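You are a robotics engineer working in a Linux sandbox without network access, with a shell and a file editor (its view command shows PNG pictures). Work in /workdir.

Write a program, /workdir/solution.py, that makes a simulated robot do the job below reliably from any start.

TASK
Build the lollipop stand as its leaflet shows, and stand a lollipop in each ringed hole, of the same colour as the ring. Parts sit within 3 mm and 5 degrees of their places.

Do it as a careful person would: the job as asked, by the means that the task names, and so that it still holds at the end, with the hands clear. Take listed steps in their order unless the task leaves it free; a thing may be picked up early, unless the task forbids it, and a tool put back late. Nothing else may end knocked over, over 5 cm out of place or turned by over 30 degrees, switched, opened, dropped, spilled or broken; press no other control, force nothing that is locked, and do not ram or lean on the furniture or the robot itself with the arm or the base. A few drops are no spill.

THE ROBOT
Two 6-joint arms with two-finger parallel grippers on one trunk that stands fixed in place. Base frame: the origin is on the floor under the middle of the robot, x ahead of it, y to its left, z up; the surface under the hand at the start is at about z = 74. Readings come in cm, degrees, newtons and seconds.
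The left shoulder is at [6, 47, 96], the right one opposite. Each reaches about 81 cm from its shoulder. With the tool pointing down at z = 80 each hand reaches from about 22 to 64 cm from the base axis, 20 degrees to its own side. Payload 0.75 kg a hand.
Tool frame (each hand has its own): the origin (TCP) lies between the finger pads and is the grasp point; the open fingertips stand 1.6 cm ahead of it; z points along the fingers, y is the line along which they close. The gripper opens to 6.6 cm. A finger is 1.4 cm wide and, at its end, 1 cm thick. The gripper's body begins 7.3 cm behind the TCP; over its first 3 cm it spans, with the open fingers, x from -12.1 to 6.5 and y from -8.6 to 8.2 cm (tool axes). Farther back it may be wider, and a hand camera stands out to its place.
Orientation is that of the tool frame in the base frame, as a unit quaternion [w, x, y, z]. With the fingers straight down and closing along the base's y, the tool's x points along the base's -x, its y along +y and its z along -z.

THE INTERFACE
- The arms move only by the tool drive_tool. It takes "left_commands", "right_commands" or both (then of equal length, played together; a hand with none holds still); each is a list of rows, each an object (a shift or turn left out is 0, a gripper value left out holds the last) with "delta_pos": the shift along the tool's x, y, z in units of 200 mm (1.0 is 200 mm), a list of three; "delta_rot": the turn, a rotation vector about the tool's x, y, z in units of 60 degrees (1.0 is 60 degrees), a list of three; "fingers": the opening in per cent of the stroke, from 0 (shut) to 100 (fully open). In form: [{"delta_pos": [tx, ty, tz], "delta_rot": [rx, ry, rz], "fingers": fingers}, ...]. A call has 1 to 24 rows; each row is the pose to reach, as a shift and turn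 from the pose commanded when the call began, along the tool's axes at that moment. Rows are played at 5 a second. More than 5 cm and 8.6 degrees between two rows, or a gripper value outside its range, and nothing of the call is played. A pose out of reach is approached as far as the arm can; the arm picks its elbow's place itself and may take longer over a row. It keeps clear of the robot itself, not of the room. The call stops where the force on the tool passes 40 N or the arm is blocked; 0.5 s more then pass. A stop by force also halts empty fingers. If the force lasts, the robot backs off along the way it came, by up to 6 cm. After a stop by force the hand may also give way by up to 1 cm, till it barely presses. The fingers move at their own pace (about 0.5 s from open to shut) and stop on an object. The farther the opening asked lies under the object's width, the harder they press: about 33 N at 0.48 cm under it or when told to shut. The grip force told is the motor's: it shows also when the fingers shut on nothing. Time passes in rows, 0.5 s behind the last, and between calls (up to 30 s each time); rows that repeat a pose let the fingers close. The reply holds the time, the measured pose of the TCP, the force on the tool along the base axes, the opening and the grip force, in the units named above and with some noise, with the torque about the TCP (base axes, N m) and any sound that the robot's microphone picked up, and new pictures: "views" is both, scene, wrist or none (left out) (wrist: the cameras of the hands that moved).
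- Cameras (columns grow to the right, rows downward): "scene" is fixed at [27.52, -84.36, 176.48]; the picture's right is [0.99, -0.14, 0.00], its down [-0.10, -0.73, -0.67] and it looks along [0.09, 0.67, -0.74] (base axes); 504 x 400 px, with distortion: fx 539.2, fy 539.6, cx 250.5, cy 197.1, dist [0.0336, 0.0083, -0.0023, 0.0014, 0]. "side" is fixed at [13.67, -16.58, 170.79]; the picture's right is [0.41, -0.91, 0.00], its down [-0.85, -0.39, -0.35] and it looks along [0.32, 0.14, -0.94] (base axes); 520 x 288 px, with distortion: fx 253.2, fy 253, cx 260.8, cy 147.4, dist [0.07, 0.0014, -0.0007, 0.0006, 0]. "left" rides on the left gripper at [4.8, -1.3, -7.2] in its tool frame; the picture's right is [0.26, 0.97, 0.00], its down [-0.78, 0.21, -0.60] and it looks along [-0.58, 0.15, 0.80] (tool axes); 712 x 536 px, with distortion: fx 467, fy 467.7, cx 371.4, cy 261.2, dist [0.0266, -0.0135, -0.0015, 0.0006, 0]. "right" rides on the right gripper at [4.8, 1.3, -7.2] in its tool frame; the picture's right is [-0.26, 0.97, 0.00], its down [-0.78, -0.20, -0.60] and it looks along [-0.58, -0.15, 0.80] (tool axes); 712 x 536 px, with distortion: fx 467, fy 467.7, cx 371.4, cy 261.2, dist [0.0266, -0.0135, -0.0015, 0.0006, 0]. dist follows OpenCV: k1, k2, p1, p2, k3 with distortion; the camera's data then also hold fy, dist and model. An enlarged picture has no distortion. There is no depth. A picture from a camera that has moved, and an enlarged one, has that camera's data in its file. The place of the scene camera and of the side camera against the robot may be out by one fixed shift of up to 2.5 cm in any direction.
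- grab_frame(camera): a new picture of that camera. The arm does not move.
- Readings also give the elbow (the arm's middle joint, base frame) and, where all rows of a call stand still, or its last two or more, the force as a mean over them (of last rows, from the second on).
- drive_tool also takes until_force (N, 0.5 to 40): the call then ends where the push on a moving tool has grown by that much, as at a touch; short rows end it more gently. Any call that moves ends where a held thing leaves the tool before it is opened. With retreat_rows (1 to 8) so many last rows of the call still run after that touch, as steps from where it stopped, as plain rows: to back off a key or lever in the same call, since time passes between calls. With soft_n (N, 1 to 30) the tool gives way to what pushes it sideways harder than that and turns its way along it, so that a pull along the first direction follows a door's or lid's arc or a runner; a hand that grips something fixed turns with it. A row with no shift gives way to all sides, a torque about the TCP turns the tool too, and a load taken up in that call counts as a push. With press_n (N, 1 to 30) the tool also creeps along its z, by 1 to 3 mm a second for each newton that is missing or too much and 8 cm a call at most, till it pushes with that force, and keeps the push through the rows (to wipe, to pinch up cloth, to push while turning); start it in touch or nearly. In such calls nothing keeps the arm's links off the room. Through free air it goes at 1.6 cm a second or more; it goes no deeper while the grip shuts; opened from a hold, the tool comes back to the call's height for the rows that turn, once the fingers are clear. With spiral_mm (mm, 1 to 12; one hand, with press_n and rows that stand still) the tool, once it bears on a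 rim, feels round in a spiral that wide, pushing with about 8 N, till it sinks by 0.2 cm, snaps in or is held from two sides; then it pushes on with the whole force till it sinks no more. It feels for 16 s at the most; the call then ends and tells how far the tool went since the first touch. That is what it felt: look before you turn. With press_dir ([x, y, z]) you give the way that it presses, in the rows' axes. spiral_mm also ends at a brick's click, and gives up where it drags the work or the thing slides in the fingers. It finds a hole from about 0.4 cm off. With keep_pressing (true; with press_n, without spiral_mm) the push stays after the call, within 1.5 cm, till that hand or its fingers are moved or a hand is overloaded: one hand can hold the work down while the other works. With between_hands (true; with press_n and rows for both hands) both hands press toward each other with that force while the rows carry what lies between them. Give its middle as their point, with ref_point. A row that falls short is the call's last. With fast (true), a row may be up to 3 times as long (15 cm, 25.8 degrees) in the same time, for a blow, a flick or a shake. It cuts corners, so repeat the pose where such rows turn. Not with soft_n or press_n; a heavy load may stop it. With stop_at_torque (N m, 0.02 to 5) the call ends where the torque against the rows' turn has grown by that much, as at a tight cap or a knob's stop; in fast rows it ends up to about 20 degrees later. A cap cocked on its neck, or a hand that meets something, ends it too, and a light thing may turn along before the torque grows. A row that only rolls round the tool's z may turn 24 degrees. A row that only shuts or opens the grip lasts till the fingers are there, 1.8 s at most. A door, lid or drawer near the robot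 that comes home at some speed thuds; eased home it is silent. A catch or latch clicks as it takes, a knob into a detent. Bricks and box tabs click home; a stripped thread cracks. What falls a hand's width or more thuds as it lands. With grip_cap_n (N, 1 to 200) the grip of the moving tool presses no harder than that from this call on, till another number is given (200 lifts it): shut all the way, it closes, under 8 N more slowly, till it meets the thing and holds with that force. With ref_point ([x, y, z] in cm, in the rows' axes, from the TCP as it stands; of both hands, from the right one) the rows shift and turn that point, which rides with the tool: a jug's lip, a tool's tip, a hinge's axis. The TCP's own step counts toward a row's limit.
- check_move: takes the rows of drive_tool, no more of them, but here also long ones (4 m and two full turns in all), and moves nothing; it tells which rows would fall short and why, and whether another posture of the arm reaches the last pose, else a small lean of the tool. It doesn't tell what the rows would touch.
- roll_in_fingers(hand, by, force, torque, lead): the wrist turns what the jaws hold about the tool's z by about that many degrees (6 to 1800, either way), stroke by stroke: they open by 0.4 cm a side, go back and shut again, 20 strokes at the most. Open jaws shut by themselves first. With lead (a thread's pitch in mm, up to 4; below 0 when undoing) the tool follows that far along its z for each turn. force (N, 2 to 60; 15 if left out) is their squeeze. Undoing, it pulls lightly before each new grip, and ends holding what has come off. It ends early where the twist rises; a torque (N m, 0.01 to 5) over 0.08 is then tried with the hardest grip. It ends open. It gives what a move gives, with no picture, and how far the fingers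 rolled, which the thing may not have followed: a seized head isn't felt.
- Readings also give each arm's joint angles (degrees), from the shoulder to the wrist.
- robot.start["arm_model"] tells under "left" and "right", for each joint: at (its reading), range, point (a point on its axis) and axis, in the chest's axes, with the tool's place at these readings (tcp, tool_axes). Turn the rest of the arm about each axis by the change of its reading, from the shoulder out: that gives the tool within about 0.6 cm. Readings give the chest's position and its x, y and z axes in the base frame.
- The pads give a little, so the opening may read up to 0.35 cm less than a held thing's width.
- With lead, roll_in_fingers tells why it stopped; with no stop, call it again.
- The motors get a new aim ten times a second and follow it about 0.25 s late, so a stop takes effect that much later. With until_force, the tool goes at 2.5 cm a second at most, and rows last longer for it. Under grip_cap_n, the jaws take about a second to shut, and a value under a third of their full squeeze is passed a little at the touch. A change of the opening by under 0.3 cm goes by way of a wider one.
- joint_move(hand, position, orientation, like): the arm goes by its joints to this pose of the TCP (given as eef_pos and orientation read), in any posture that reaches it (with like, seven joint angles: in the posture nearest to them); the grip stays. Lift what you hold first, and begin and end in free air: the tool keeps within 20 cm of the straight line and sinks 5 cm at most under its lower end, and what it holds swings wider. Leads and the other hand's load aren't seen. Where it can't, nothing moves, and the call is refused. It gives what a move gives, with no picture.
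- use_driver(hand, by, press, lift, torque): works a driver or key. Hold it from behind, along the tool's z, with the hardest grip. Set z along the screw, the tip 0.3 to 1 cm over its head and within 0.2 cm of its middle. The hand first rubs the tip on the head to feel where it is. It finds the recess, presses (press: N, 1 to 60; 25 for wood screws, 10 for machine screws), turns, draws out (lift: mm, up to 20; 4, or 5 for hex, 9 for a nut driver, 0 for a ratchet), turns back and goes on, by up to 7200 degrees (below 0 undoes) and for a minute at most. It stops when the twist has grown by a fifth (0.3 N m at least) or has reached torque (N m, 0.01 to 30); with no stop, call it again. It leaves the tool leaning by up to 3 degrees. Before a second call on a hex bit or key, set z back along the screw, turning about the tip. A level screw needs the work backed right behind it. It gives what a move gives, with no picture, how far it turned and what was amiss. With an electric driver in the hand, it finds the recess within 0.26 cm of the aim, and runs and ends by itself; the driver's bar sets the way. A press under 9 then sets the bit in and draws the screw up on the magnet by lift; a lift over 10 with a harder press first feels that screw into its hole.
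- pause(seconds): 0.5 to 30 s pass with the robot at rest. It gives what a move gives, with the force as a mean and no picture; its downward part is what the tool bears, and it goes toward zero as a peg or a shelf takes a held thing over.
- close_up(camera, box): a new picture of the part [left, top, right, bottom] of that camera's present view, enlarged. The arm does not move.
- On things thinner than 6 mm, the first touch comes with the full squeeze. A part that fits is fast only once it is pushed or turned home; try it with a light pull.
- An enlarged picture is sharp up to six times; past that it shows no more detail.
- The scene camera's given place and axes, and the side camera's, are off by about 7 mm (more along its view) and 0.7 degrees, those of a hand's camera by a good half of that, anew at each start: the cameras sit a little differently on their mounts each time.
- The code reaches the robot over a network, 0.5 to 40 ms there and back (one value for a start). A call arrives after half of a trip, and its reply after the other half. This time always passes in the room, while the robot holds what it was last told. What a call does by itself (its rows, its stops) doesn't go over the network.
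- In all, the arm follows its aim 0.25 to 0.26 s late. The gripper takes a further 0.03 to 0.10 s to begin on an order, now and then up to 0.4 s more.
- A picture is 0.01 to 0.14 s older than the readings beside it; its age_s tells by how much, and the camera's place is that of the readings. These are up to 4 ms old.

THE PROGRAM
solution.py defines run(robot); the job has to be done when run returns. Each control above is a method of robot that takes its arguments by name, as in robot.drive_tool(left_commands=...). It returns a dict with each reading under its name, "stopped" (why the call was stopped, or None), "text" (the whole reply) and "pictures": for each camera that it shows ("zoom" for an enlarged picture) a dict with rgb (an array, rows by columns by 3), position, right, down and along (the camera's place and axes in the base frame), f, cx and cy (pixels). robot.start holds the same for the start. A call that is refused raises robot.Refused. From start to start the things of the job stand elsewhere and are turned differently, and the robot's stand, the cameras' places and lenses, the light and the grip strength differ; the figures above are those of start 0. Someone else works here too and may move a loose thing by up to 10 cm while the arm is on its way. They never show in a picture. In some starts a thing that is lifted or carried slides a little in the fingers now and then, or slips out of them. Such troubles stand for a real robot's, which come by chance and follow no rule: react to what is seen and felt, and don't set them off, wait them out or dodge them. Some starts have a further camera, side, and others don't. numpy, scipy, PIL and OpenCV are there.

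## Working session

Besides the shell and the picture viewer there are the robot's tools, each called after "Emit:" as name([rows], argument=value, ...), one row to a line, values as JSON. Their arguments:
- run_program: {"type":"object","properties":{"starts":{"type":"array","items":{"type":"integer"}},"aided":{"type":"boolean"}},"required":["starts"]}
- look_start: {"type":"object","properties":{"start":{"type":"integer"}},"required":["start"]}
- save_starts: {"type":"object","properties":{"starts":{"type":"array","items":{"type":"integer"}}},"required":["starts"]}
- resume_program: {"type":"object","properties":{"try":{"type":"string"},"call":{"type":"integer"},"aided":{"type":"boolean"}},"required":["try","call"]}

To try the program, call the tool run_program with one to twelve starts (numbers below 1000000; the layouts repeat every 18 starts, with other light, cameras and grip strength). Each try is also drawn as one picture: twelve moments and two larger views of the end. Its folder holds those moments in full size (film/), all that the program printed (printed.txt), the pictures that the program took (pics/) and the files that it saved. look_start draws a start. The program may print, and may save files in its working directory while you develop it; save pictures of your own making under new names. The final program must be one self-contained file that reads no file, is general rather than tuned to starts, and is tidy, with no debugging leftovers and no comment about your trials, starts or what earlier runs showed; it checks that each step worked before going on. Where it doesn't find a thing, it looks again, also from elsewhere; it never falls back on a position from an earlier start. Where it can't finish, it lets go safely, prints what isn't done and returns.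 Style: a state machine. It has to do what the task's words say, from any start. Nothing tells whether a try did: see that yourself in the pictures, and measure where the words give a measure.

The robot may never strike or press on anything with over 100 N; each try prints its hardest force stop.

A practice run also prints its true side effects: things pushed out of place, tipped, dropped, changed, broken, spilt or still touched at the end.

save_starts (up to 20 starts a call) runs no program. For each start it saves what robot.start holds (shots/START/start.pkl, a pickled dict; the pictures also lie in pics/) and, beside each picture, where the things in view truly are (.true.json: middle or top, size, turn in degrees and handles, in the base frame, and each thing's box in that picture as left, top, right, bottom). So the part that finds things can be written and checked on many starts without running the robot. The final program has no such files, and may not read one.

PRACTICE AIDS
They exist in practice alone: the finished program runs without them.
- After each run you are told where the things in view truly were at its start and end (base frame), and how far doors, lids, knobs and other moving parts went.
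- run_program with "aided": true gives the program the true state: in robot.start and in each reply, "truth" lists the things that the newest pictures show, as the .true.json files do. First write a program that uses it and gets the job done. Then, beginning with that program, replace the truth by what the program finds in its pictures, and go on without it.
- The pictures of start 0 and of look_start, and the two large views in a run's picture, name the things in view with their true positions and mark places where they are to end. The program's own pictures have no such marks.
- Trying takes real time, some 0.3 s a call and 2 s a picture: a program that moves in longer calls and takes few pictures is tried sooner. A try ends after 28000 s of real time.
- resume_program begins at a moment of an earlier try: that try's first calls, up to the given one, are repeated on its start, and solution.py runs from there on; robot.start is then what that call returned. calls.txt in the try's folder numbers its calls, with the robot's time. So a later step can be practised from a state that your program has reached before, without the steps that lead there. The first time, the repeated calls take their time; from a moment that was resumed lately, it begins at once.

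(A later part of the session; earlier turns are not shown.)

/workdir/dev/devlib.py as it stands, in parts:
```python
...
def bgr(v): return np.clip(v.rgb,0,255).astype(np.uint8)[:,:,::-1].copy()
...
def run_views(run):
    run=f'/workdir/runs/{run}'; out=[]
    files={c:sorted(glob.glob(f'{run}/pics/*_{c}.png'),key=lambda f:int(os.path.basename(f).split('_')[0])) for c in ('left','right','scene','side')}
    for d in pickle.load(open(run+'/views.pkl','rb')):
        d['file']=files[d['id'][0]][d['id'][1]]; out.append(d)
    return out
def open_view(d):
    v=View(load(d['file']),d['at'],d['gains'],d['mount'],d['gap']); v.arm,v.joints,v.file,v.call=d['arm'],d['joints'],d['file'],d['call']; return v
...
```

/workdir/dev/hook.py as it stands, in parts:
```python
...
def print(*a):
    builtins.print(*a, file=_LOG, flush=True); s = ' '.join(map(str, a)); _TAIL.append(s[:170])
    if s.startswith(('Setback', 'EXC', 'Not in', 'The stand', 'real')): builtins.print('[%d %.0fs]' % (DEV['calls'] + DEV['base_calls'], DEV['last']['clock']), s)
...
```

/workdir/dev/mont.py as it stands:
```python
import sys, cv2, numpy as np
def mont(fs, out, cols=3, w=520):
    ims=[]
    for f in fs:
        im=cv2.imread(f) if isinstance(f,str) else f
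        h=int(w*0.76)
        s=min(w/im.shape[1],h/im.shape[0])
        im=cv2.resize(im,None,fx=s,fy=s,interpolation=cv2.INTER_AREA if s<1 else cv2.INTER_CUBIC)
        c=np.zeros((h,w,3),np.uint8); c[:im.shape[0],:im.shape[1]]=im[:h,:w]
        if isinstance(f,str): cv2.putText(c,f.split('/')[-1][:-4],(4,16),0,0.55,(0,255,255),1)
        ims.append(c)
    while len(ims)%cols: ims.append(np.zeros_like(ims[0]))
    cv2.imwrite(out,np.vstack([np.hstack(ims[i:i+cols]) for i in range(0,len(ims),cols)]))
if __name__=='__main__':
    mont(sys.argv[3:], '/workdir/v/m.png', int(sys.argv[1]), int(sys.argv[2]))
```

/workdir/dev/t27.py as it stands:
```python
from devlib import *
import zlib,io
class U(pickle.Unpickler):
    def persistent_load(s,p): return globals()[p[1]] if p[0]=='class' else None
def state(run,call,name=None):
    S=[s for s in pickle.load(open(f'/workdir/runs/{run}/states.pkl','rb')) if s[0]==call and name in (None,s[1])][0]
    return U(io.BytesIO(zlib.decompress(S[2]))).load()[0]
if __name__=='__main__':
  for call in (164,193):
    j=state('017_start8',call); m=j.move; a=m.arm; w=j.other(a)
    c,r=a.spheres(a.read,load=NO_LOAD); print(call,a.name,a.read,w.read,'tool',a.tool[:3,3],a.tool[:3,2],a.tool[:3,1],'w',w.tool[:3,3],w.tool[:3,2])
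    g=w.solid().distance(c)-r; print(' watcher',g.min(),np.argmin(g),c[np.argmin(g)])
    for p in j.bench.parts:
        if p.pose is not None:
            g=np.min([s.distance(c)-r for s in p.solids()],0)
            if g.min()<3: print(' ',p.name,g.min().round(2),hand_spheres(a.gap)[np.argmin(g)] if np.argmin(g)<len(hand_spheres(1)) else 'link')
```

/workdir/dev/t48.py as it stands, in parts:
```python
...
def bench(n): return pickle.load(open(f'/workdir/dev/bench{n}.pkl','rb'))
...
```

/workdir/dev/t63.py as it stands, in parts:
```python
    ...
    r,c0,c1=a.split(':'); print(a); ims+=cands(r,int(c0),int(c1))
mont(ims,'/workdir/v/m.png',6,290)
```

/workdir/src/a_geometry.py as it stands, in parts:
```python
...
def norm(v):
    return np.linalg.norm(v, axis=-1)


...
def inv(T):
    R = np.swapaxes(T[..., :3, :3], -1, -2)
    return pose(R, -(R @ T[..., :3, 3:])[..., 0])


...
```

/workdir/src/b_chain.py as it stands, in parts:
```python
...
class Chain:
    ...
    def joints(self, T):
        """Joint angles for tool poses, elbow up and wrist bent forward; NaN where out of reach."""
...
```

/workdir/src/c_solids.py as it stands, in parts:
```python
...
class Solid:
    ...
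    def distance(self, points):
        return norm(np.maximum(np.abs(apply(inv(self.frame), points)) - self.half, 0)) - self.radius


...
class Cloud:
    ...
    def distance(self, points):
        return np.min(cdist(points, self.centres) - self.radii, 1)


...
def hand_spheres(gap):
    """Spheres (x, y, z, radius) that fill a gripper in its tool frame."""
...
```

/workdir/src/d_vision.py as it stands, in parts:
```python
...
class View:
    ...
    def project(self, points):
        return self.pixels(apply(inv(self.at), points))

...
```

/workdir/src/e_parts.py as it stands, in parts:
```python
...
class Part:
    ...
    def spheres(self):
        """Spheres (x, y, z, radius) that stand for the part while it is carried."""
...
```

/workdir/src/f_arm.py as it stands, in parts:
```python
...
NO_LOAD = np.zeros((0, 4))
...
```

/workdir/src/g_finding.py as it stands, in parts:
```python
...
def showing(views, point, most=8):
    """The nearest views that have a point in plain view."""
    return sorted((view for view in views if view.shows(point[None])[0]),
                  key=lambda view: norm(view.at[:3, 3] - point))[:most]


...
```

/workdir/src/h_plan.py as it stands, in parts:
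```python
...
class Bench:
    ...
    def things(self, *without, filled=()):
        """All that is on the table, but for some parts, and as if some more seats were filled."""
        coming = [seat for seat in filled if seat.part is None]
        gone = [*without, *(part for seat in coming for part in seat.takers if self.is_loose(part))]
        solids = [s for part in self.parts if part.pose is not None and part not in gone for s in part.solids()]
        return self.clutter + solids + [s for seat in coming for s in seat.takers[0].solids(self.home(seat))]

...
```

Emit:
run_program(starts=[0,1,2,3,4,6,7,8,10,13,15,17], aided=true)

```text
start 0: the program ran to its end; ended at 648 s after 202 calls; force stops 0; side effects: none; picture: runs/047_start0/film.png
truly, at the start (base frame, cm): stand post middle [49.1, -21.3, 79.5], turned -83.0 degrees; stand post middle [49.9, -28.3, 79.5], turned -83.0 degrees; stand shelf middle [37.3, -27.2, 74.9], turned -76.0 degrees; lollipop sign middle [58.7, -23.7, 80.7], turned -83.0 degrees; purple lollipop middle [50.0, 28.0, 74.9], turned -96.0 degrees; blue lollipop middle [36.4, 24.6, 74.9], turned -91.0 degrees; pink lollipop middle [66.7, 29.2, 74.9], turned -139.0 degrees; red lollipop middle [37.8, 27.6, 74.9], turned 121.0 degrees; yellow lollipop middle [66.1, 21.8, 74.9], turned -108.0 degrees; green lollipop middle [54.9, 34.6, 74.9], turned -76.0 degrees; orange lollipop middle [31.9, 11.4, 74.9], turned 176.0 degrees; brown lollipop middle [43.4, 14.7, 78.8], turned -129.0 degrees; lollipop holder middle [46.8, 18.0, 75.0], turned -90.0 degrees; stand base middle [46.8, -3.5, 75.3], turned -90.0 degrees; folded orange t-shirt middle [47.0, 44.5, 77.1], turned -89.0 degrees; folded orange t-shirt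 middle [47.3, 44.9, 75.0], turned -91.0 degrees
truly, at the end (base frame, cm): stand post middle [45.0, -11.2, 77.6], turned 72.0 degrees; stand post middle [50.3, 5.1, 80.1], turned -4.0 degrees; stand shelf middle [37.3, -27.2, 74.9], turned -76.0 degrees; lollipop sign middle [58.7, -23.7, 80.7], turned -83.0 degrees; purple lollipop middle [50.0, 28.0, 74.9], turned -96.0 degrees; blue lollipop middle [36.4, 24.6, 74.9], turned -91.0 degrees; pink lollipop middle [66.7, 29.2, 74.9], turned -139.0 degrees; red lollipop middle [37.8, 27.6, 74.9], turned 121.0 degrees; yellow lollipop middle [66.1, 21.8, 74.9], turned -108.0 degrees; green lollipop middle [54.9, 34.6, 74.9], turned -76.0 degrees; orange lollipop middle [34.7, 3.1, 74.9], turned 4.0 degrees; green toffee middle [37.1, -53.1, 75.2], turned 77.0 degrees; purple toffee middle [37.0, -48.0, 75.2], turned 172.0 degrees; green toffee middle [38.5, -58.1, 75.2], turned -106.0 degrees; green toffee middle [44.5, -48.7, 75.2], turned -96.0 degrees; purple toffee middle [44.9, -53.9, 75.2], turned 134.0 degrees
[79 241s] Setback: let the post fall in row 31 at [ 51. -12.  89.].
[100 292s] Setback: no part that is next in turn can be reached.
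[117 351s] Setback: no part that is next in turn can be reached.
[133 409s] Setback: no part that is next in turn can be reached.
[149 474s] Setback: no part that is next in turn can be reached.
[166 528s] Setback: no part that is next in turn can be reached.
[185 598s] Setback: no part that is next in turn can be reached.
[202 648s] Setback: no part that is next in turn can be reached.
filled 1
[202 648s] real 1283 s, cpu 156 s

start 1: the simulator could not run this start; take another

start 2: the simulator could not run this start; take another

start 3: the program ran to its end; ended at 712 s after 229 calls; force stops 0; side effects: none; picture: runs/047_start3/film.png
truly, at the start (base frame, cm): stand post middle [44.5, -22.7, 79.5], turned -105.0 degrees; stand post middle [42.7, -29.5, 79.5], turned -105.0 degrees; stand shelf middle [29.3, -3.5, 74.9], turned -90.0 degrees; lollipop sign middle [52.5, -28.5, 80.7], turned -105.0 degrees; purple lollipop middle [51.9, 8.7, 74.9], turned -78.0 degrees; blue lollipop middle [28.5, 11.7, 74.9], turned 60.0 degrees; pink lollipop middle [47.4, 25.9, 74.9], turned 111.0 degrees; red lollipop middle [38.4, 21.3, 78.8], turned -176.0 degrees; yellow lollipop middle [37.9, 26.6, 74.9], turned -95.0 degrees; green lollipop middle [54.3, 0.6, 74.9], turned -53.0 degrees; orange lollipop middle [30.3, -22.4, 74.9], turned 117.0 degrees; brown lollipop middle [38.4, 14.7, 78.8], turned -129.0 degrees; lollipop holder middle [41.8, 18.0, 75.0], turned -90.0 degrees; stand base middle [41.8, -3.5, 75.3], turned -90.0 degrees; folded orange t-shirt middle [42.0, 44.5, 77.1], turned -89.0 degrees; parts holder middle [47.9, -27.3, 75.0], turned -105.0 degrees
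truly, at the end (base frame, cm): stand post middle [45.3, 5.1, 80.1], turned 4.0 degrees; stand post middle [39.7, -25.0, 75.0], turned -17.0 degrees; stand shelf middle [29.3, -3.5, 74.9], turned -90.0 degrees; lollipop sign middle [52.2, -28.6, 80.7], turned -105.0 degrees; purple lollipop middle [56.4, 35.0, 74.9], turned 126.0 degrees; blue lollipop middle [59.9, 26.3, 74.9], turned -112.0 degrees; pink lollipop middle [47.4, 25.9, 74.9], turned 111.0 degrees; red lollipop middle [38.4, 21.3, 78.8], turned -176.0 degrees; yellow lollipop middle [37.9, 26.6, 74.9], turned -95.0 degrees; green lollipop middle [32.4, -29.8, 74.9], turned -160.0 degrees; orange lollipop middle [27.6, -21.6, 74.9], turned -18.0 degrees; green toffee middle [39.5, -48.7, 75.2], turned -96.0 degrees; purple toffee middle [39.9, -53.9, 75.2], turned 134.0 degrees; purple toffee middle [32.0, -48.0, 75.2], turned 172.0 degrees; green toffee middle [32.1, -53.1, 75.2], turned 77.0 degrees; purple toffee middle [41.4, -44.0, 75.2], turned -11.0 degrees
[102 285s] Setback: let the post fall in row 8 at [ 44. -24.  85.].
[121 331s] Setback: no part that is next in turn can be reached.
[139 399s] Setback: no part that is next in turn can be reached.
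[157 476s] Setback: no part that is next in turn can be reached.
[175 532s] Setback: no part that is next in turn can be reached.
[193 590s] Setback: no part that is next in turn can be reached.
[211 655s] Setback: no part that is next in turn can be reached.
[229 712s] Setback: no part that is next in turn can be reached.
filled 1
[229 712s] real 1357 s, cpu 171 s

start 4: the program ran to its end; ended at 824 s after 276 calls; force stops 0; side effects: none; picture: runs/047_start4/film.png
truly, at the start (base frame, cm): stand post middle [36.5, -21.8, 79.5], turned -114.0 degrees; stand post middle [33.6, -28.2, 79.5], turned -114.0 degrees; stand shelf middle [28.8, -5.0, 74.9], turned -99.0 degrees; lollipop sign middle [43.5, -28.8, 80.7], turned -114.0 degrees; purple lollipop middle [56.8, 26.5, 74.9], turned 39.0 degrees; blue lollipop middle [34.9, 27.2, 74.9], turned -75.0 degrees; pink lollipop middle [44.2, 10.7, 76.0], turned 150.0 degrees; red lollipop middle [48.9, 27.3, 74.9], turned -122.0 degrees; yellow lollipop middle [32.0, 21.4, 78.8], turned -99.0 degrees; green lollipop middle [53.4, -12.6, 74.9], turned 30.0 degrees; orange lollipop middle [54.5, 8.9, 74.9], turned -40.0 degrees; stand base middle [41.8, -3.5, 75.3], turned -90.0 degrees; brown lollipop middle [38.4, 14.7, 78.8], turned -129.0 degrees; parts holder middle [39.2, -26.8, 75.0], turned -114.0 degrees; lollipop holder middle [41.8, 18.0, 75.0], turned -90.0 degrees; folded orange t-shirt middle [42.0, 44.5, 77.1], turned -89.0 degrees
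truly, at the end (base frame, cm): stand post middle [45.3, 5.1, 80.1], turned -115.0 degrees; stand post middle [45.3, -12.1, 80.1], turned 126.0 degrees; stand shelf middle [32.9, -2.0, 74.9], turned -89.0 degrees; lollipop sign middle [43.4, -29.0, 80.7], turned -113.0 degrees; purple lollipop middle [56.8, 26.5, 74.9], turned 39.0 degrees; blue lollipop middle [36.9, 29.0, 74.9], turned 99.0 degrees; pink lollipop middle [25.8, 27.7, 74.9], turned 157.0 degrees; red lollipop middle [48.9, 27.3, 74.9], turned -122.0 degrees; yellow lollipop middle [32.0, 21.4, 78.8], turned -99.0 degrees; green lollipop middle [52.9, -30.4, 74.9], turned -169.0 degrees; orange lollipop middle [62.5, 31.0, 74.9], turned -116.0 degrees; brown lollipop middle [38.4, 14.7, 78.8], turned -129.0 degrees; green toffee middle [39.5, -48.7, 75.2], turned -96.0 degrees; purple toffee middle [39.9, -53.9, 75.2], turned 134.0 degrees; purple toffee middle [32.0, -48.0, 75.2], turned 172.0 degrees; green toffee middle [32.1, -53.1, 75.2], turned 77.0 degrees
[80 211s] Setback: let the post fall in row 2 at [ 39. -12.  86.].
[137 395s] Setback: the post is not where it was.
[184 546s] Setback: let the shelf fall in row 3 at [43. -3. 92.].
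[204 595s] Setback: no part that is next in turn can be reached.
[221 658s] Setback: no part that is next in turn can be reached.
[240 717s] Setback: no part that is next in turn can be reached.
[259 774s] Setback: no part that is next in turn can be reached.
[276 824s] Setback: no part that is next in turn can be reached.
filled 2
[276 824s] real 1431 s, cpu 165 s

start 6: the program ran to its end; ended at 254 s after 105 calls; force stops 0; side effects: lo shelf is still touched; lo red is still touched; picture: runs/047_start6/film.png
truly, at the start (base frame, cm): stand post middle [37.5, -21.8, 79.5], turned -68.0 degrees; stand post middle [40.1, -28.3, 79.5], turned -68.0 degrees; stand shelf middle [36.1, 2.7, 74.9], turned -94.0 degrees; lollipop sign middle [47.4, -21.6, 80.7], turned -68.0 degrees; purple lollipop middle [55.0, 32.7, 74.9], turned 165.0 degrees; blue lollipop middle [36.2, 34.6, 74.9], turned -96.0 degrees; pink lollipop middle [60.1, 14.7, 75.3], turned -57.0 degrees; red lollipop middle [57.9, 0.8, 74.9], turned 97.0 degrees; yellow lollipop middle [46.3, 33.2, 74.9], turned 58.0 degrees; green lollipop middle [65.7, 31.7, 74.9], turned -125.0 degrees; orange lollipop middle [30.6, 28.1, 74.9], turned -32.0 degrees; stand base middle [46.8, 1.5, 75.3], turned -90.0 degrees; brown lollipop middle [43.4, 19.7, 78.8], turned -129.0 degrees; folded orange t-shirt middle [47.0, 49.5, 77.1], turned -89.0 degrees; folded orange t-shirt middle [47.3, 49.9, 75.0], turned -91.0 degrees; lollipop holder middle [46.8, 23.0, 75.0], turned -90.0 degrees
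truly, at the end (base frame, cm): stand post middle [37.5, -21.8, 79.5], turned -68.0 degrees; stand post middle [40.1, -28.3, 79.5], turned -68.0 degrees; stand shelf middle [32.4, 0.1, 74.9], turned -85.0 degrees; lollipop sign middle [47.4, -21.6, 80.7], turned -68.0 degrees; purple lollipop middle [55.0, 32.7, 74.9], turned 165.0 degrees; blue lollipop middle [36.2, 34.6, 74.9], turned -96.0 degrees; pink lollipop middle [30.2, 15.7, 74.9], turned -6.0 degrees; red lollipop middle [34.6, -10.8, 76.5], turned 67.0 degrees; yellow lollipop middle [46.3, 33.2, 74.9], turned 58.0 degrees; green lollipop middle [65.7, 31.7, 74.9], turned -125.0 degrees; orange lollipop middle [30.6, 28.1, 74.9], turned -32.0 degrees; parts holder middle [43.0, -23.4, 75.0], turned -68.0 degrees; stand base middle [46.8, 1.5, 75.3], turned -90.0 degrees; green toffee middle [38.5, -37.5, 75.2], turned -89.0 degrees; folded orange t-shirt middle [47.0, 49.5, 77.1], turned -89.0 degrees; purple toffee middle [46.4, -39.0, 75.2], turned -11.0 degrees
[61 169s] Setback: something holds up the right hand.
[69 183s] Setback: something holds up the right hand.
[77 199s] Setback: something holds up the right hand.
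[85 217s] Setback: something holds up the right hand.
[93 234s] Setback: something holds up the right hand.
[97 241s] Setback: something holds up the right hand.
[101 248s] Setback: something holds up the right hand.
[105 254s] Setback: something holds up the right hand.
filled 0
[105 254s] real 906 s, cpu 68 s

start 7: the program ran to its end; ended at 1190 s after 381 calls; force stops 0; side effects: none; picture: runs/047_start7/film.png
truly, at the start (base frame, cm): stand post middle [48.4, -19.7, 79.5], turned -95.0 degrees; stand post middle [47.8, -26.7, 79.5], turned -95.0 degrees; stand shelf middle [33.9, -14.3, 74.9], turned 107.0 degrees; lollipop sign middle [57.3, -24.0, 80.7], turned -95.0 degrees; purple lollipop middle [67.4, 34.2, 74.9], turned 94.0 degrees; blue lollipop middle [32.8, 33.9, 74.9], turned -38.0 degrees; pink lollipop middle [33.8, 9.8, 74.9], turned -63.0 degrees; red lollipop middle [32.6, 22.4, 74.9], turned -152.0 degrees; yellow lollipop middle [43.3, 34.2, 74.9], turned 94.0 degrees; green lollipop middle [59.5, -8.5, 74.9], turned -142.0 degrees; orange lollipop middle [60.8, 32.5, 74.9], turned -70.0 degrees; brown lollipop middle [43.4, 19.7, 78.8], turned -129.0 degrees; stand base middle [46.8, 1.5, 75.3], turned -90.0 degrees; lollipop holder middle [46.8, 23.0, 75.0], turned -90.0 degrees; parts holder middle [52.6, -23.6, 75.0], turned -95.0 degrees; folded orange t-shirt middle [47.0, 49.5, 77.1], turned -89.0 degrees
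truly, at the end (base frame, cm): stand post middle [50.3, -7.1, 80.1], turned -150.0 degrees; stand post middle [50.3, 10.1, 80.1], turned -67.0 degrees; stand shelf middle [32.4, -14.5, 74.9], turned 172.0 degrees; lollipop sign middle [57.2, -23.9, 80.7], turned -94.0 degrees; purple lollipop middle [67.4, 34.2, 74.9], turned 94.0 degrees; blue lollipop middle [32.8, 33.9, 74.9], turned -38.0 degrees; pink lollipop middle [33.8, 9.8, 74.9], turned -63.0 degrees; red lollipop middle [32.6, 22.4, 74.9], turned -152.0 degrees; yellow lollipop middle [43.3, 34.2, 74.9], turned 94.0 degrees; green lollipop middle [32.6, 0.4, 74.9], turned -118.0 degrees; orange lollipop middle [60.8, 32.5, 74.9], turned -70.0 degrees; brown lollipop middle [43.4, 19.7, 78.8], turned -129.0 degrees; lollipop holder middle [46.8, 23.0, 75.0], turned -90.0 degrees; green toffee middle [37.1, -48.1, 75.2], turned 77.0 degrees; green toffee middle [38.5, -53.1, 75.2], turned -106.0 degrees; purple toffee middle [36.5, -57.7, 75.2], turned 168.0 degrees
[78 214s] Setback: let the post fall in row 20 at [ 51. -12.  85.].
[127 364s] Setback: let the shelf fall in row 14 at [38. -5. 92.].
[171 512s] Setback: no part that is next in turn can be reached.
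[213 665s] Setback: no part that is next in turn can be reached.
[253 794s] Setback: no part that is next in turn can be reached.
[297 926s] Setback: no part that is next in turn can be reached.
[338 1053s] Setback: no part that is next in turn can be reached.
[381 1190s] Setback: no part that is next in turn can be reached.
filled 2
[381 1190s] real 1791 s, cpu 264 s

start 8: the program ran to its end; ended at 756 s after 274 calls; force stops 1, the hardest at 46 N; side effects: none; picture: runs/047_start8/film.png
truly, at the start (base frame, cm): stand post middle [36.4, -28.6, 79.5], turned -89.0 degrees; stand post middle [36.6, -35.6, 79.5], turned -89.0 degrees; stand shelf middle [33.6, -5.4, 74.9], turned -93.0 degrees; lollipop sign middle [45.7, -31.9, 80.7], turned -89.0 degrees; purple lollipop middle [55.1, -27.9, 74.9], turned -127.0 degrees; blue lollipop middle [62.8, 19.3, 74.9], turned 166.0 degrees; pink lollipop middle [58.3, 1.0, 74.9], turned -14.0 degrees; red lollipop middle [33.0, 16.2, 74.9], turned -28.0 degrees; yellow lollipop middle [32.7, 24.1, 74.9], turned 141.0 degrees; green lollipop middle [39.2, 23.8, 74.9], turned 121.0 degrees; orange lollipop middle [56.0, 26.2, 74.9], turned -5.0 degrees; brown lollipop middle [43.4, 9.7, 78.8], turned -129.0 degrees; stand base middle [46.8, -8.5, 75.3], turned -90.0 degrees; parts holder middle [41.0, -32.0, 75.0], turned -89.0 degrees; lollipop holder middle [46.8, 13.0, 75.0], turned -90.0 degrees; green toffee middle [38.5, -47.5, 75.2], turned -89.0 degrees
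truly, at the end (base frame, cm): stand post middle [49.9, -17.3, 80.1], turned -46.0 degrees; stand post middle [50.3, -0.1, 80.1], turned 0.0 degrees; stand shelf middle [50.1, -8.7, 84.5], turned -91.0 degrees; lollipop sign middle [36.6, -8.1, 75.7], turned -91.0 degrees; purple lollipop middle [55.1, -27.9, 74.9], turned -127.0 degrees; blue lollipop middle [62.8, 19.3, 74.9], turned 166.0 degrees; pink lollipop middle [65.7, -35.5, 74.9], turned -98.0 degrees; red lollipop middle [33.0, 16.2, 74.9], turned -28.0 degrees; yellow lollipop middle [32.7, 24.1, 74.9], turned 141.0 degrees; green lollipop middle [39.2, 23.8, 74.9], turned 121.0 degrees; orange lollipop middle [56.0, 26.2, 74.9], turned -5.0 degrees; folded orange t-shirt middle [47.0, 39.5, 77.1], turned -89.0 degrees; folded orange t-shirt middle [47.3, 39.9, 75.0], turned -91.0 degrees; purple toffee middle [37.0, -53.0, 75.2], turned 172.0 degrees; green toffee middle [38.5, -47.5, 75.2], turned -89.0 degrees; green toffee middle [37.1, -58.1, 75.2], turned 77.0 degrees
[55 151s] Setback: let the post fall in row 15 at [ 45. -13.  86.].
[134 354s] Setback: the right arm stopped (stopped in row 3 (right hand): the force on the tool passed its limit at 46 N (the readings are from after the stop); the commanded pose is now the measured one).
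[180 474s] Setback: let the shelf fall in row 2 at [45. -6. 89.].
[232 630s] Setback: let the sign fall in row 10 at [52. -9. 90.].
filled 3
[274 756s] real 1399 s, cpu 137 s

start 10: the simulator could not run this start; take another

start 13: the simulator could not run this start; take another

start 15: the simulator could not run this start; take another

start 17: the program ran to its end; ended at 758 s after 253 calls; force stops 0; side effects: none; picture: runs/047_start17/film.png
truly, at the start (base frame, cm): stand post middle [45.3, -26.0, 79.5], turned -91.0 degrees; stand post middle [45.2, -33.0, 79.5], turned -91.0 degrees; stand shelf middle [32.3, -9.8, 74.9], turned -97.0 degrees; lollipop sign middle [54.5, -29.6, 80.7], turned -91.0 degrees; purple lollipop middle [68.1, 22.9, 74.9], turned 35.0 degrees; blue lollipop middle [43.1, 23.4, 74.9], turned -116.0 degrees; pink lollipop middle [57.0, -7.3, 74.9], turned 158.0 degrees; red lollipop middle [43.4, 24.9, 75.2], turned -160.0 degrees; yellow lollipop middle [34.1, 24.5, 74.9], turned -107.0 degrees; green lollipop middle [57.2, -13.0, 74.9], turned -39.0 degrees; orange lollipop middle [54.3, 8.4, 74.9], turned 165.0 degrees; brown lollipop middle [38.0, 8.8, 78.8], turned -129.0 degrees; stand base middle [46.8, -8.5, 75.3], turned -90.0 degrees; lollipop holder middle [41.4, 12.0, 75.0], turned -90.0 degrees; parts holder middle [49.8, -29.5, 75.0], turned -91.0 degrees
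truly, at the end (base frame, cm): stand post middle [50.3, 0.1, 80.1], turned -17.0 degrees; stand post middle [48.9, -27.1, 77.0], turned -10.0 degrees; stand shelf middle [32.3, -9.8, 74.9], turned -97.0 degrees; lollipop sign middle [54.3, -29.9, 80.7], turned -91.0 degrees; purple lollipop middle [51.7, 24.5, 74.9], turned 90.0 degrees; blue lollipop middle [43.1, 23.4, 74.9], turned -116.0 degrees; pink lollipop middle [34.3, -24.5, 74.9], turned 85.0 degrees; red lollipop middle [43.4, 24.9, 75.2], turned -160.0 degrees; yellow lollipop middle [34.1, 24.5, 74.9], turned -107.0 degrees; green lollipop middle [36.1, -34.9, 74.9], turned -150.0 degrees; orange lollipop middle [62.9, 28.4, 74.9], turned -51.0 degrees; purple toffee middle [37.0, -53.0, 75.2], turned 172.0 degrees; green toffee middle [38.5, -47.5, 75.2], turned -89.0 degrees; green toffee middle [37.1, -58.1, 75.2], turned 77.0 degrees; green toffee middle [44.5, -53.7, 75.2], turned -96.0 degrees; purple toffee middle [46.4, -49.0, 75.2], turned -11.0 degrees
[114 309s] Setback: let the post fall in row 15 at [ 51. -19.  88.].
[144 403s] Setback: no part that is next in turn can be reached.
[163 456s] Setback: no part that is next in turn can be reached.
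[181 527s] Setback: no part that is next in turn can be reached.
[199 585s] Setback: no part that is next in turn can be reached.
[217 639s] Setback: no part that is next in turn can be reached.
[235 704s] Setback: no part that is next in turn can be reached.
[253 758s] Setback: no part that is next in turn can be reached.
filled 1
[253 758s] real 1401 s, cpu 162 s
```

```bash
cd /workdir/dev; for s in 0 3 17 4 7 8; do echo "== $s"; grep -A1 "find_parts" ../runs/047_start$s/log.txt | grep ";" | tail -1 | cut -c1-200; done; rm -f ../v/m.png; cat > near.py <<'E'
"""near.py COLS WIDTH RUN:x,y,z[:c0,c1] ... : the nearest late views that show a point, cropped"""
from devlib import *
ims=[]
for a in sys.argv[3:]:
    r,p,*c=a.split(':'); p=np.array(eval(p),float); D=run_views(r)
    D=[d for d in D if eval(c[0])[0]<=d['call']<=eval(c[0])[1]] if c else D[-16:]
    V=showing([open_view(d) for d in D],p,3)
    V=sorted(V,key=lambda v:np.abs(v.project(p)-v.centre).max())[:1]
    for v in V:
        u=v.project(p); h=int(467*16/norm(v.at[:3,3]-p)); im=cv2.getRectSubPix(bgr(v),(2*h,int(1.52*h)),tuple(map(float,u)))
        im=cv2.resize(im,(520,395),interpolation=cv2.INTER_CUBIC); cv2.putText(im,f"{r[4:]} c{v.call}",(4,22),0,0.7,(0,255,255),2); ims.append(im)
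mont(ims,'/workdir/v/m.png',int(sys.argv[1]),int(sys.argv[2]))
E
python3 near.py 3 440 047_start0:45,-11,77 047_start3:40,-25,75 047_start17:49,-27,77 047_start4:33,-2,75 047_start7:32,-14,75 047_start8:37,-8,76
```

```text
== 0
    shelf [ 37.8 -27.4  75.8]; sign [ 58.9 -24.   76.5]; post [ 45.6 -11.3  77.6]; pink [65.7 31.2 75.4]; blue [34.3 24.6 75.4]; purple [47.9 28.2 75.4]; orange [35.6  0.  75.4]; green [58.7 33.8 75.3
== 3
    shelf [28.7 -3.5 75.7]; sign [ 51.5 -28.5  76.4]; post [ 39.2 -25.1  75.1]; pink [49.6 27.  75.4]; blue [56.7 27.4 75.4]; purple [54.5 32.5 75.4]; orange [ 28.3 -19.   75.3]; green [ 30.9 -27.1  7
== 17
    shelf [32.6 -9.4 75.7]; sign [ 54.4 -29.4  76.5]; post [ 49.3 -26.6  77. ]; pink [ 37.6 -24.4  75.4]; blue [40.6 25.2 75.4]; purple [54.9 25.1 75.4]; orange [60.2 28.3 75.4]; green [ 35.1 -32.   7
== 4
    shelf [32.8 -2.3 75.7]; sign [ 42.5 -29.7  76.4]; pink [27.7 29.8 75.3]; blue [40.4 28.8 75.4]; purple [59.1 23.1 75.4]; orange [60.5 31.2 75.4]; green [ 51.8 -28.5  75.4]; yellow [32.1 21.  81.8]
== 7
    shelf MISSING; sign [ 56.8 -23.6  76.4]; pink [31.   8.7 75.4]; blue [30.7 31.9 75.4]; purple [64.6 33.1 75.4]; orange [57.8 31.9 75.4]; green [29.8  2.1 75.4]; yellow [46.  34.7 75.4]; red [31.  
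== 8
    sign MISSING; pink [ 63.1 -35.1  75.4]; blue [63.7 22.2 75.5]; purple [ 53.  -26.1  75.4]; orange [55.8 23.3 75.5]; green [41.9 25.4 75.4]; yellow [34.6 26.4 75.4]; red [31.7 13.6 75.4]; brown [ 5
```

View /workdir/v/m.png

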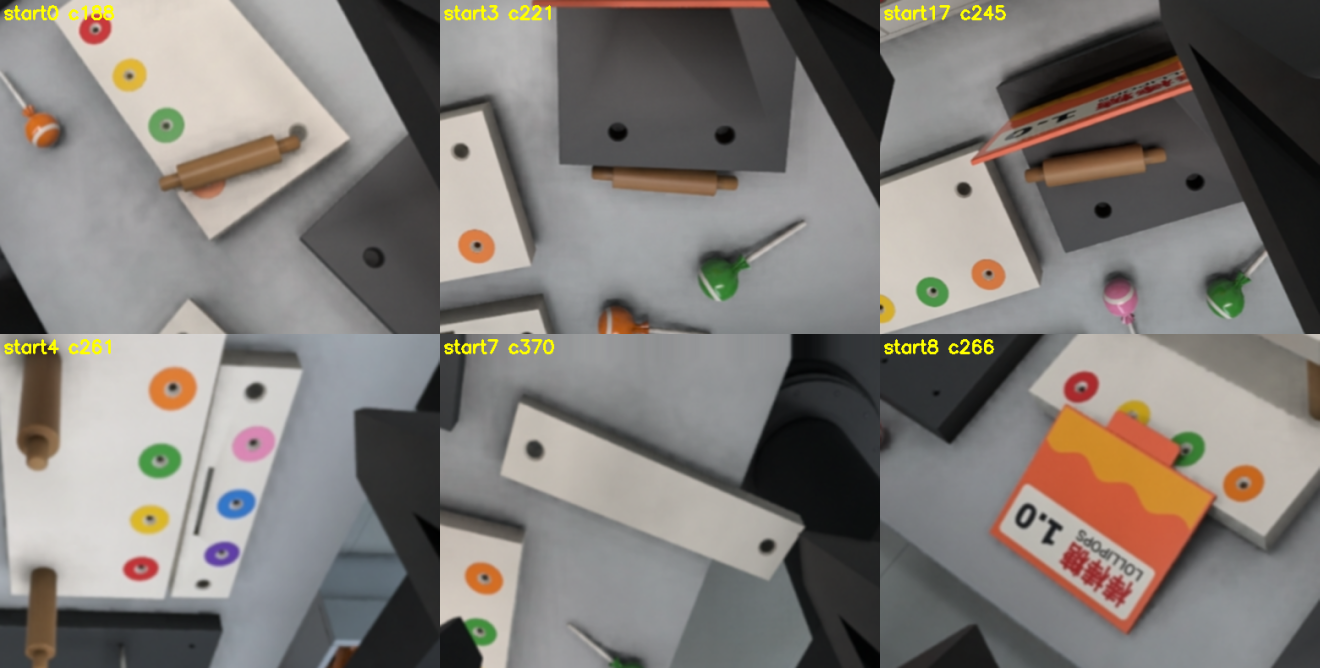

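```bash
cd /workdir; grep -v "fit[0-9]" runs/047_start6/log.txt | sed -n '8,42p' | cut -c1-170; echo; grep -v "fit[0-9]" runs/047_start8/log.txt | awk '/^\[(5[5-9]|[6-9][0-9]|1[0-4][0-9]) /{p=1} /^\[15[0-9] /{p=0} p' | grep -v "hover\|entry\|half\|push\|home?" | cut -c1-170 | head -60
```

```text
[37 97s] approach ('pink lollipop', 'left', 7.3, array([30.87, 12.33]), 'h0')
[40 117s] grasp 
     miss [ 0.1  -0.1   0.11] F [-4.0, 2.1, 1.9]
     gap 2.6
[44 124s] carry 
[45 127s] lay_down 
[46 129s] release 
[49 135s] choose 
[49 135s] approach ('red lollipop', 'left', 22.3, array([61.27,  0.17]), 'nudge-1.5')
[50 141s] choose 
[50 141s] approach ('red lollipop', 'right', 14.5, array([ 38.21, -12.72]), 'h4')
[53 153s] grasp 
     miss [0.06 0.08 0.31] F [-8.4, -6.5, 5.5]
     gap 0.26
[58 162s] carry 
[59 166s] lay_down 
Setback: something holds up the right hand.
[61 169s] recover 
[62 170s] regain 
[66 178s] carry 
[67 180s] lay_down 
Setback: something holds up the right hand.
[69 183s] recover 
[70 184s] regain 
[74 193s] carry 
[75 195s] lay_down 
Setback: something holds up the right hand.
[77 199s] recover 
[78 201s] regain 
[82 212s] carry 
[83 213s] lay_down 
Setback: something holds up the right hand.
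[85 217s] recover 
[86 218s] regain 
[90 229s] carry 

[55 151s] recover 
[57 154s] survey 
[74 191s] find_parts 
    shelf [33.7 -5.4 75.7]; sign [ 45.7 -31.9  76.3]; post [ 36.7 -35.8  79.5]; post [ 40.2 -16.5  76.9]; pink [ 63.1 -35.1  75.4]; blue [63.7 22.3 75.4]; purple [ 53.  -
[74 191s] choose 
[74 191s] approach ('post', 'right', 0.6, 'seat', 'h0')
[78 206s] grasp 
     miss [ 0.1  -0.03 -0.04] F [-2.8, -0.8, 1.5]
     gap 1.86
[82 214s] carry 
[84 226s] line_up 
[88 243s] insert 
[93 249s] release 
[96 256s] check 
[97 256s] choose 
[97 256s] approach ('post', 'right', 1.1, 'seat', 'h0')
[101 272s] grasp 
     miss [ 0.   -0.01 -0.07] F [-0.9, -1.6, 2.4]
     gap 1.84
[105 280s] carry 
[107 287s] line_up 
[112 306s] insert 
[120 322s] line_up 
[128 344s] insert 
Setback: the right arm stopped (stopped in row 3 (right hand): the force on the tool passed its limit at 46 N (the readings are from after the stop); the commanded pose i
[134 354s] recover 
[135 356s] regain 
[139 370s] carry 
[143 380s] lay_down 
[144 383s] release 
[147 389s] choose 
[147 389s] approach ('post', 'right', 3.1, 'seat', 'h0')
```

```bash
cd /workdir; awk '/^\[97 .*approach/{p=1} /^\[180 /{p=0} p' runs/047_start8/log.txt | cut -c1-175 | grep -v "hover" | head -75; cd dev; python3 fv.py 047_start8 | tr ';' '\n' | awk '$2>=97 && $2<=135' | tr '\n' ';'
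```

```text
[97 256s] approach ('post', 'right', 1.1, 'seat', 'h0')
     fit17 post turn [4.  0.3 1.4] move [-0.18 -0.06  0.03] body 26/36 pin 0/20 shoulder 6/20
     fit18 post turn [-0.5  0.3 -0.2] move [-0.1  -0.    0.05] body 27/32 pin 0/12 shoulder 6/20
     fit19 post turn [ 1.3  0.7 -0. ] move [-0.03  0.01  0.05] body 25/36 pin 0/18 shoulder 7/20
[101 272s] grasp 
     miss [ 0.   -0.01 -0.07] F [-0.9, -1.6, 2.4]
     gap 1.84
     fit20 post turn [ 0.7 11.5 -0. ] move [-0.03 -0.06 -0.33] body 22/22 pin 11/14 shoulder 19/19
[105 280s] carry 
[107 287s] line_up 
     fit21 post turn [-0.2  0.4 -0. ] move [-0.02  0.    0.03] body 18/19 pin 14/14 shoulder 19/19
     fit22 base turn [ 0.  0. -0.] move [-0.03 -0.02  0.03] green 36/36 orange 36/36 red 23/23 rim 77/93 yellow 36/36
     fit23 base turn [-0. -0.  0.] move [-0.04  0.03 -0.02] green 36/36 orange 36/36 red 36/36 rim 95/113 yellow 36/36
     fit24 post turn [-0.4  0.  -0. ] move [-0.06  0.09 -0.07] body 69/96 pin 65/74 shoulder 32/40
[112 306s] insert 
     entry off [ 0.01 -0.06  1.18] turn [ 0.  -0.1  0.1] F [-2.4, -2.1, 1.0] dq [-0.32  1.   -0.8  -0.12  0.01  0.22] gap 1.84
     half off [ 0.23 -0.04  1.07] turn [ 0.2 -0.3 -0.2] F [-3.1, -3.8, 8.6] dq [-0.17  1.39 -0.44 -0.38 -0.19  0.75] gap 1.84
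     push 1 off [ 0.65 -0.14  0.77] turn [ 0.6 -0.9 -0.8] F [-1.2, -3.1, 11.1] dq [ 0.22  1.39  0.11 -0.08 -0.6   0.42] gap 1.85
     push 2 off [ 0.75 -0.24  0.56] turn [ 1.  -0.7 -1.1] F [0.6, -2.5, 8.2] dq [ 0.46  1.31  0.33 -0.15 -0.52  0.15] gap 1.85
     push 5 off [ 0.9  -0.36  0.3 ] turn [ 1.1 -0.4 -1.2] F [2.5, -0.4, 9.9] dq [ 0.76  1.4   0.68  0.23 -0.71  0.08] gap 1.84
     fit25 base turn [-0.  -0.1  0.1] move [-0.01  0.01 -0.01] green 36/36 orange 34/36 red 36/36 rim 84/112 yellow 36/36
     fit26 post turn [ 0.2  1.8 -0.1] move [ 0.05 -0.04 -0.1 ] body 8/48 pin 13/18 shoulder 10/20
     home? post [ 0.86 -0.36  0.2 ] 2.331787149176852
[120 322s] line_up 
     fit27 post turn [-0.5  7.2 -0.1] move [-0.05  0.02 -0.25] body 22/24 pin 19/22 shoulder 19/19
     fit28 base turn [-0.  -0.1 -1.3] move [-0.22 -0.12 -0.02] green 36/36 orange 36/36 red 36/36 rim 94/113 yellow 36/36
     fit29 base turn [ 0.1  0.  -0. ] move [-0.01  0.02  0.04] green 36/36 orange 36/36 red 28/28 rim 82/99 yellow 36/36
     fit30 post turn [-0.3  0.4 -0. ] move [-0.03  0.08 -0.07] body 67/96 pin 67/76 shoulder 34/40
[128 344s] insert 
     entry off [-0.19  0.1   1.57] turn [-0.7  0.1  0.2] F [0.3, -1.3, 2.1] dq [-0.02  0.01  0.   -0.02 -0.01  0.02] gap 1.84
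     half off [-0.16  0.15  1.67] turn [-1.3 -0.1  0.2] F [-11.3, -10.1, 22.8] dq [-0.37  2.2  -0.42 -0.46 -0.91  2.46] gap 1.84
     push 1 off [-0.14  0.2   1.68] turn [-1.5 -0.1  0.4] F [-14.8, -12.8, 29.4] dq [-0.39  3.04 -0.64 -0.31 -1.07  3.03] gap 1.84
     push 2 off [-0.07  0.32  1.64] turn [-1.8  0.1  0.6] F [-12.0, -13.9, 32.6] dq [-0.38  3.   -0.19 -0.22 -1.09  3.62] gap 1.84
Setback: the right arm stopped (stopped in row 3 (right hand): the force on the tool passed its limit at 46 N (the readings are from after the stop); the commanded pose is now
[134 354s] recover 
[135 356s] regain 
     fit31 base turn [ 0.   0.  -0.2] move [0.02 0.02 0.  ] green 72/72 orange 22/72 red 72/72 rim 190/237 yellow 72/72
     fit32 post turn [-0.1  0.1  0. ] move [-0.01  0.    0.01] body 20/22 pin 20/22 shoulder 20/20
[139 370s] carry 
[143 380s] lay_down 
[144 383s] release 
[147 389s] choose 
[147 389s] approach ('post', 'right', 3.1, 'seat', 'h0')
     fit33 post turn [-0.5 -0.   0. ] move [-0.11  0.42  0.04] body 48/48 pin 40/40 shoulder 19/20
     fit34 post turn [ 0.2  0.  -0. ] move [ 0.03 -0.    0.06] body 44/44 pin 20/20 shoulder 10/10
[150 399s] grasp 
     miss [ 0.11 -0.23  0.33] F [0.6, 0.9, 2.4]
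     gap 1.86
     fit35 post turn [-0.6 -0.7  0. ] move [ 0.09 -0.08  0.33] body 25/25 pin 18/18 shoulder 1/2
[155 409s] carry 
[157 418s] line_up 
     fit36 post turn [0.4 0.2 0. ] move [ 0.05  0.03 -0.03] body 26/27 pin 16/18 shoulder 4/6
     fit37 base turn [ 0.  0. -0.] move [-0.06 -0.04  0.04] green 36/36 orange 36/36 red 36/36 rim 100/113 yellow 36/36
     fit38 base turn [ 0.  -0.   0.2] move [-0.    0.02 -0.01] green 36/36 orange 36/36 red 36/36 rim 90/109 yellow 36/36
     fit39 post turn [-0.3 -0.5  0. ] move [ 0.08  0.04 -0.14] body 74/96 pin 68/70 shoulder 34/40
[163 439s] insert 
     entry off [0.1  0.08 1.32] turn [ 0.1 -0.2  0.1] F [-2.9, -3.6, 3.6] dq [ 0.43  0.96 -0.37 -0.33  0.15  0.64] gap 1.85
     half off [0.3  0.07 1.24] turn [ 0.3 -1.1 -0.1] F [-3.3, -4.2, 8.6] dq [ 0.4   1.28 -0.4  -0.12 -0.61  0.53] gap 1.86
     push 1 off [ 0.08 -0.02  0.06] turn [ 0.1 -0.2 -0.1] F [-0.4, -2.7, 2.4] dq [ 0.43  0.87 -0.34 -0.27 -0.24  0.45] gap 1.86
     fit40 base turn [-0.  -0.   0.2] move [ 0.04 -0.   -0.02] green 36/36 orange 36/36 red 36/36 rim 89/109 yellow 36/36
     fit41 post turn [-0.5  0.9 -0. ] move [ 0.03  0.02 -0.01] body 40/48 pin 17/18 shoulder 20/20
     home? post [-0.01 -0.02  0.05] 0.7155988512972747
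[168 445s] release 
[171 452s] check 
     fit42 base turn [-0.  -0.1 -0. ] move [-0.04 -0.01 -0.01] green 36/36 orange 36/36 red 36/36 rim 103/103 yellow 36/36
     fit43 base turn [0. 0. 0.] move [0. 0. 0.] 
     fit44 post turn [ 0.2 -0.2  0. ] move [-0.02 -0.02  0.01] body 81/85 pin 36/38 shoulder 30/30
     home? post [-0.01 -0.01  0.01] 0.27210008698623367
[172 452s] choose 
[172 452s] approach ('shelf', 'right', 1.1, 'seat', 'h0')
     fit45 shelf turn [-0.2  0.1 -4.7] move [-0.73 -0.08  0.12] blue 36/36 pink 36/36 purple 36/36 rim 94/94
     fit46 shelf turn [ 0.   0.  -0.1] move [ 0.04 -0.01  0.  ] blue 36/36 pink 36/36 purple 9/9 rim 65/65
[175 464s] grasp 
     miss [-0.01 -0.03  0.04] F [-1.6, -3.5, 2.1]
     gap 4.77
 14 97 check base; 15 97 check base; 16 97 check post; 17 99 approach post; 18 100 approach post; 19 101 approach post; 20 105 grasp post; 21 108 line_up post; 22 109 line_up base; 23 111 line_up base; 24 111 line_up post; 25 119 insert base; 26 119 insert post; 27 121 line_up post; 28 122 line_up base; 29 124 line_up base; 30 124 line_up post;
```

```bash
cd /workdir/dev; cat t58.py; python3 - <<'E'
from t27 import *
for c in (112,128,163):
    j=state('047_start8',c,'insert'); m=j.move; a=m.arm; T=m.goal@inv(j.aim); print(c,T[:3,3],'z',T[:3,2],'x',T[:3,0],'y',T[:3,1],'held',j.aim[:3,3],j.aim[:3,2])
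    cs,r=a.spheres(a.joints(T),load=NO_LOAD)
    for s in j.bench.things(m.part):
        g=s.distance(cs)-r
        if g.min()<2.5: i=np.argmin(g); print('   ',type(s).__name__,getattr(s,'half',''),g.min().round(2),hand_spheres(a.gap)[i] if i<len(hand_spheres(1)) else 'link',cs[i])
E
rm -f ../v/m.png; python3 fv.py 2 600 047_start8:28,29,25,27
```

```text
from t27 import *
def what(r,c0,c,name=None):
    L={x[0]:x for x in pickle.load(open(f'/workdir/runs/{r}/log.pkl','rb'))}; j=state(r,c0,name); n,cmd,read=L[c][3]['cmd']; a=j.arms[n=='left']
    cs,rs=a.spheres(read); print(r,c,'tool',a.chain.tool(read)[:3,3],a.chain.tool(read)[:3,2])
    for p in j.bench.parts:
        if p.pose is not None:
            g=np.min([s.distance(cs)-rs for s in p.solids()],0)
            if g.min()<1.5: print('  ',p.name,g.min().round(2),'sphere',np.argmin(g),apply(inv(a.chain.tool(read)),cs[np.argmin(g)]),'in part',apply(inv(p.pose),cs[np.argmin(g)]))
    for s in j.bench.clutter+[a.other.solid()]:
        g=s.distance(cs)-rs
        if g.min()<1.5: print('  ',type(s).__name__,g.min())
    return j,a,L
112 [ 49.84 -16.84  82.32] z [ 0.88 -0.31 -0.35] x [ 0.33 -0.11  0.94] y [-0.33 -0.94  0.01] held [-1.79  0.02  1.36] [ 0.94  0.01 -0.35]
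    Solid [ 6.  11.   1.3] 0.54 [-10.3  -1.3 -10.6   2.9] [ 37.5  -11.21  76.31]
    Solid [ 2.4 10.2  0.9] -1.71 [-10.3   1.3 -10.6   2.9] [ 36.64 -13.66  76.33]
128 [ 49.4  -17.02  82.19] z [ 0.91 -0.34 -0.22] x [ 0.21 -0.08  0.98] y [-0.35 -0.94  0.  ] held [-1.82  0.03  1.1 ] [ 0.98  0.   -0.22]
    Solid [ 6.  11.   1.3] -0.3 [-10.3  -1.3 -10.6   2.9] [ 38.04 -11.4   74.46]
    Solid [ 2.4 10.2  0.9] -1.39 [-10.3   1.3 -10.6   2.9] [ 37.13 -13.84  74.47]
163 [ 49.3  -17.31  82.66] z [ 0.93 -0.02 -0.36] x [-0.36  0.02 -0.93] y [0.03 1.   0.01] held [ 2.1  -0.01  1.49] [-0.93  0.01 -0.36]
    Solid [ 6.  11.   1.3] 2.01 [ 5.8 -1.4 -8.2  1.6] [ 39.54 -18.44  80.16]
    Solid [0.  6.9 5.2] 1.83 [-1.5 -7.  -8.8  2.7] [ 41.45 -24.16  87.14]
```

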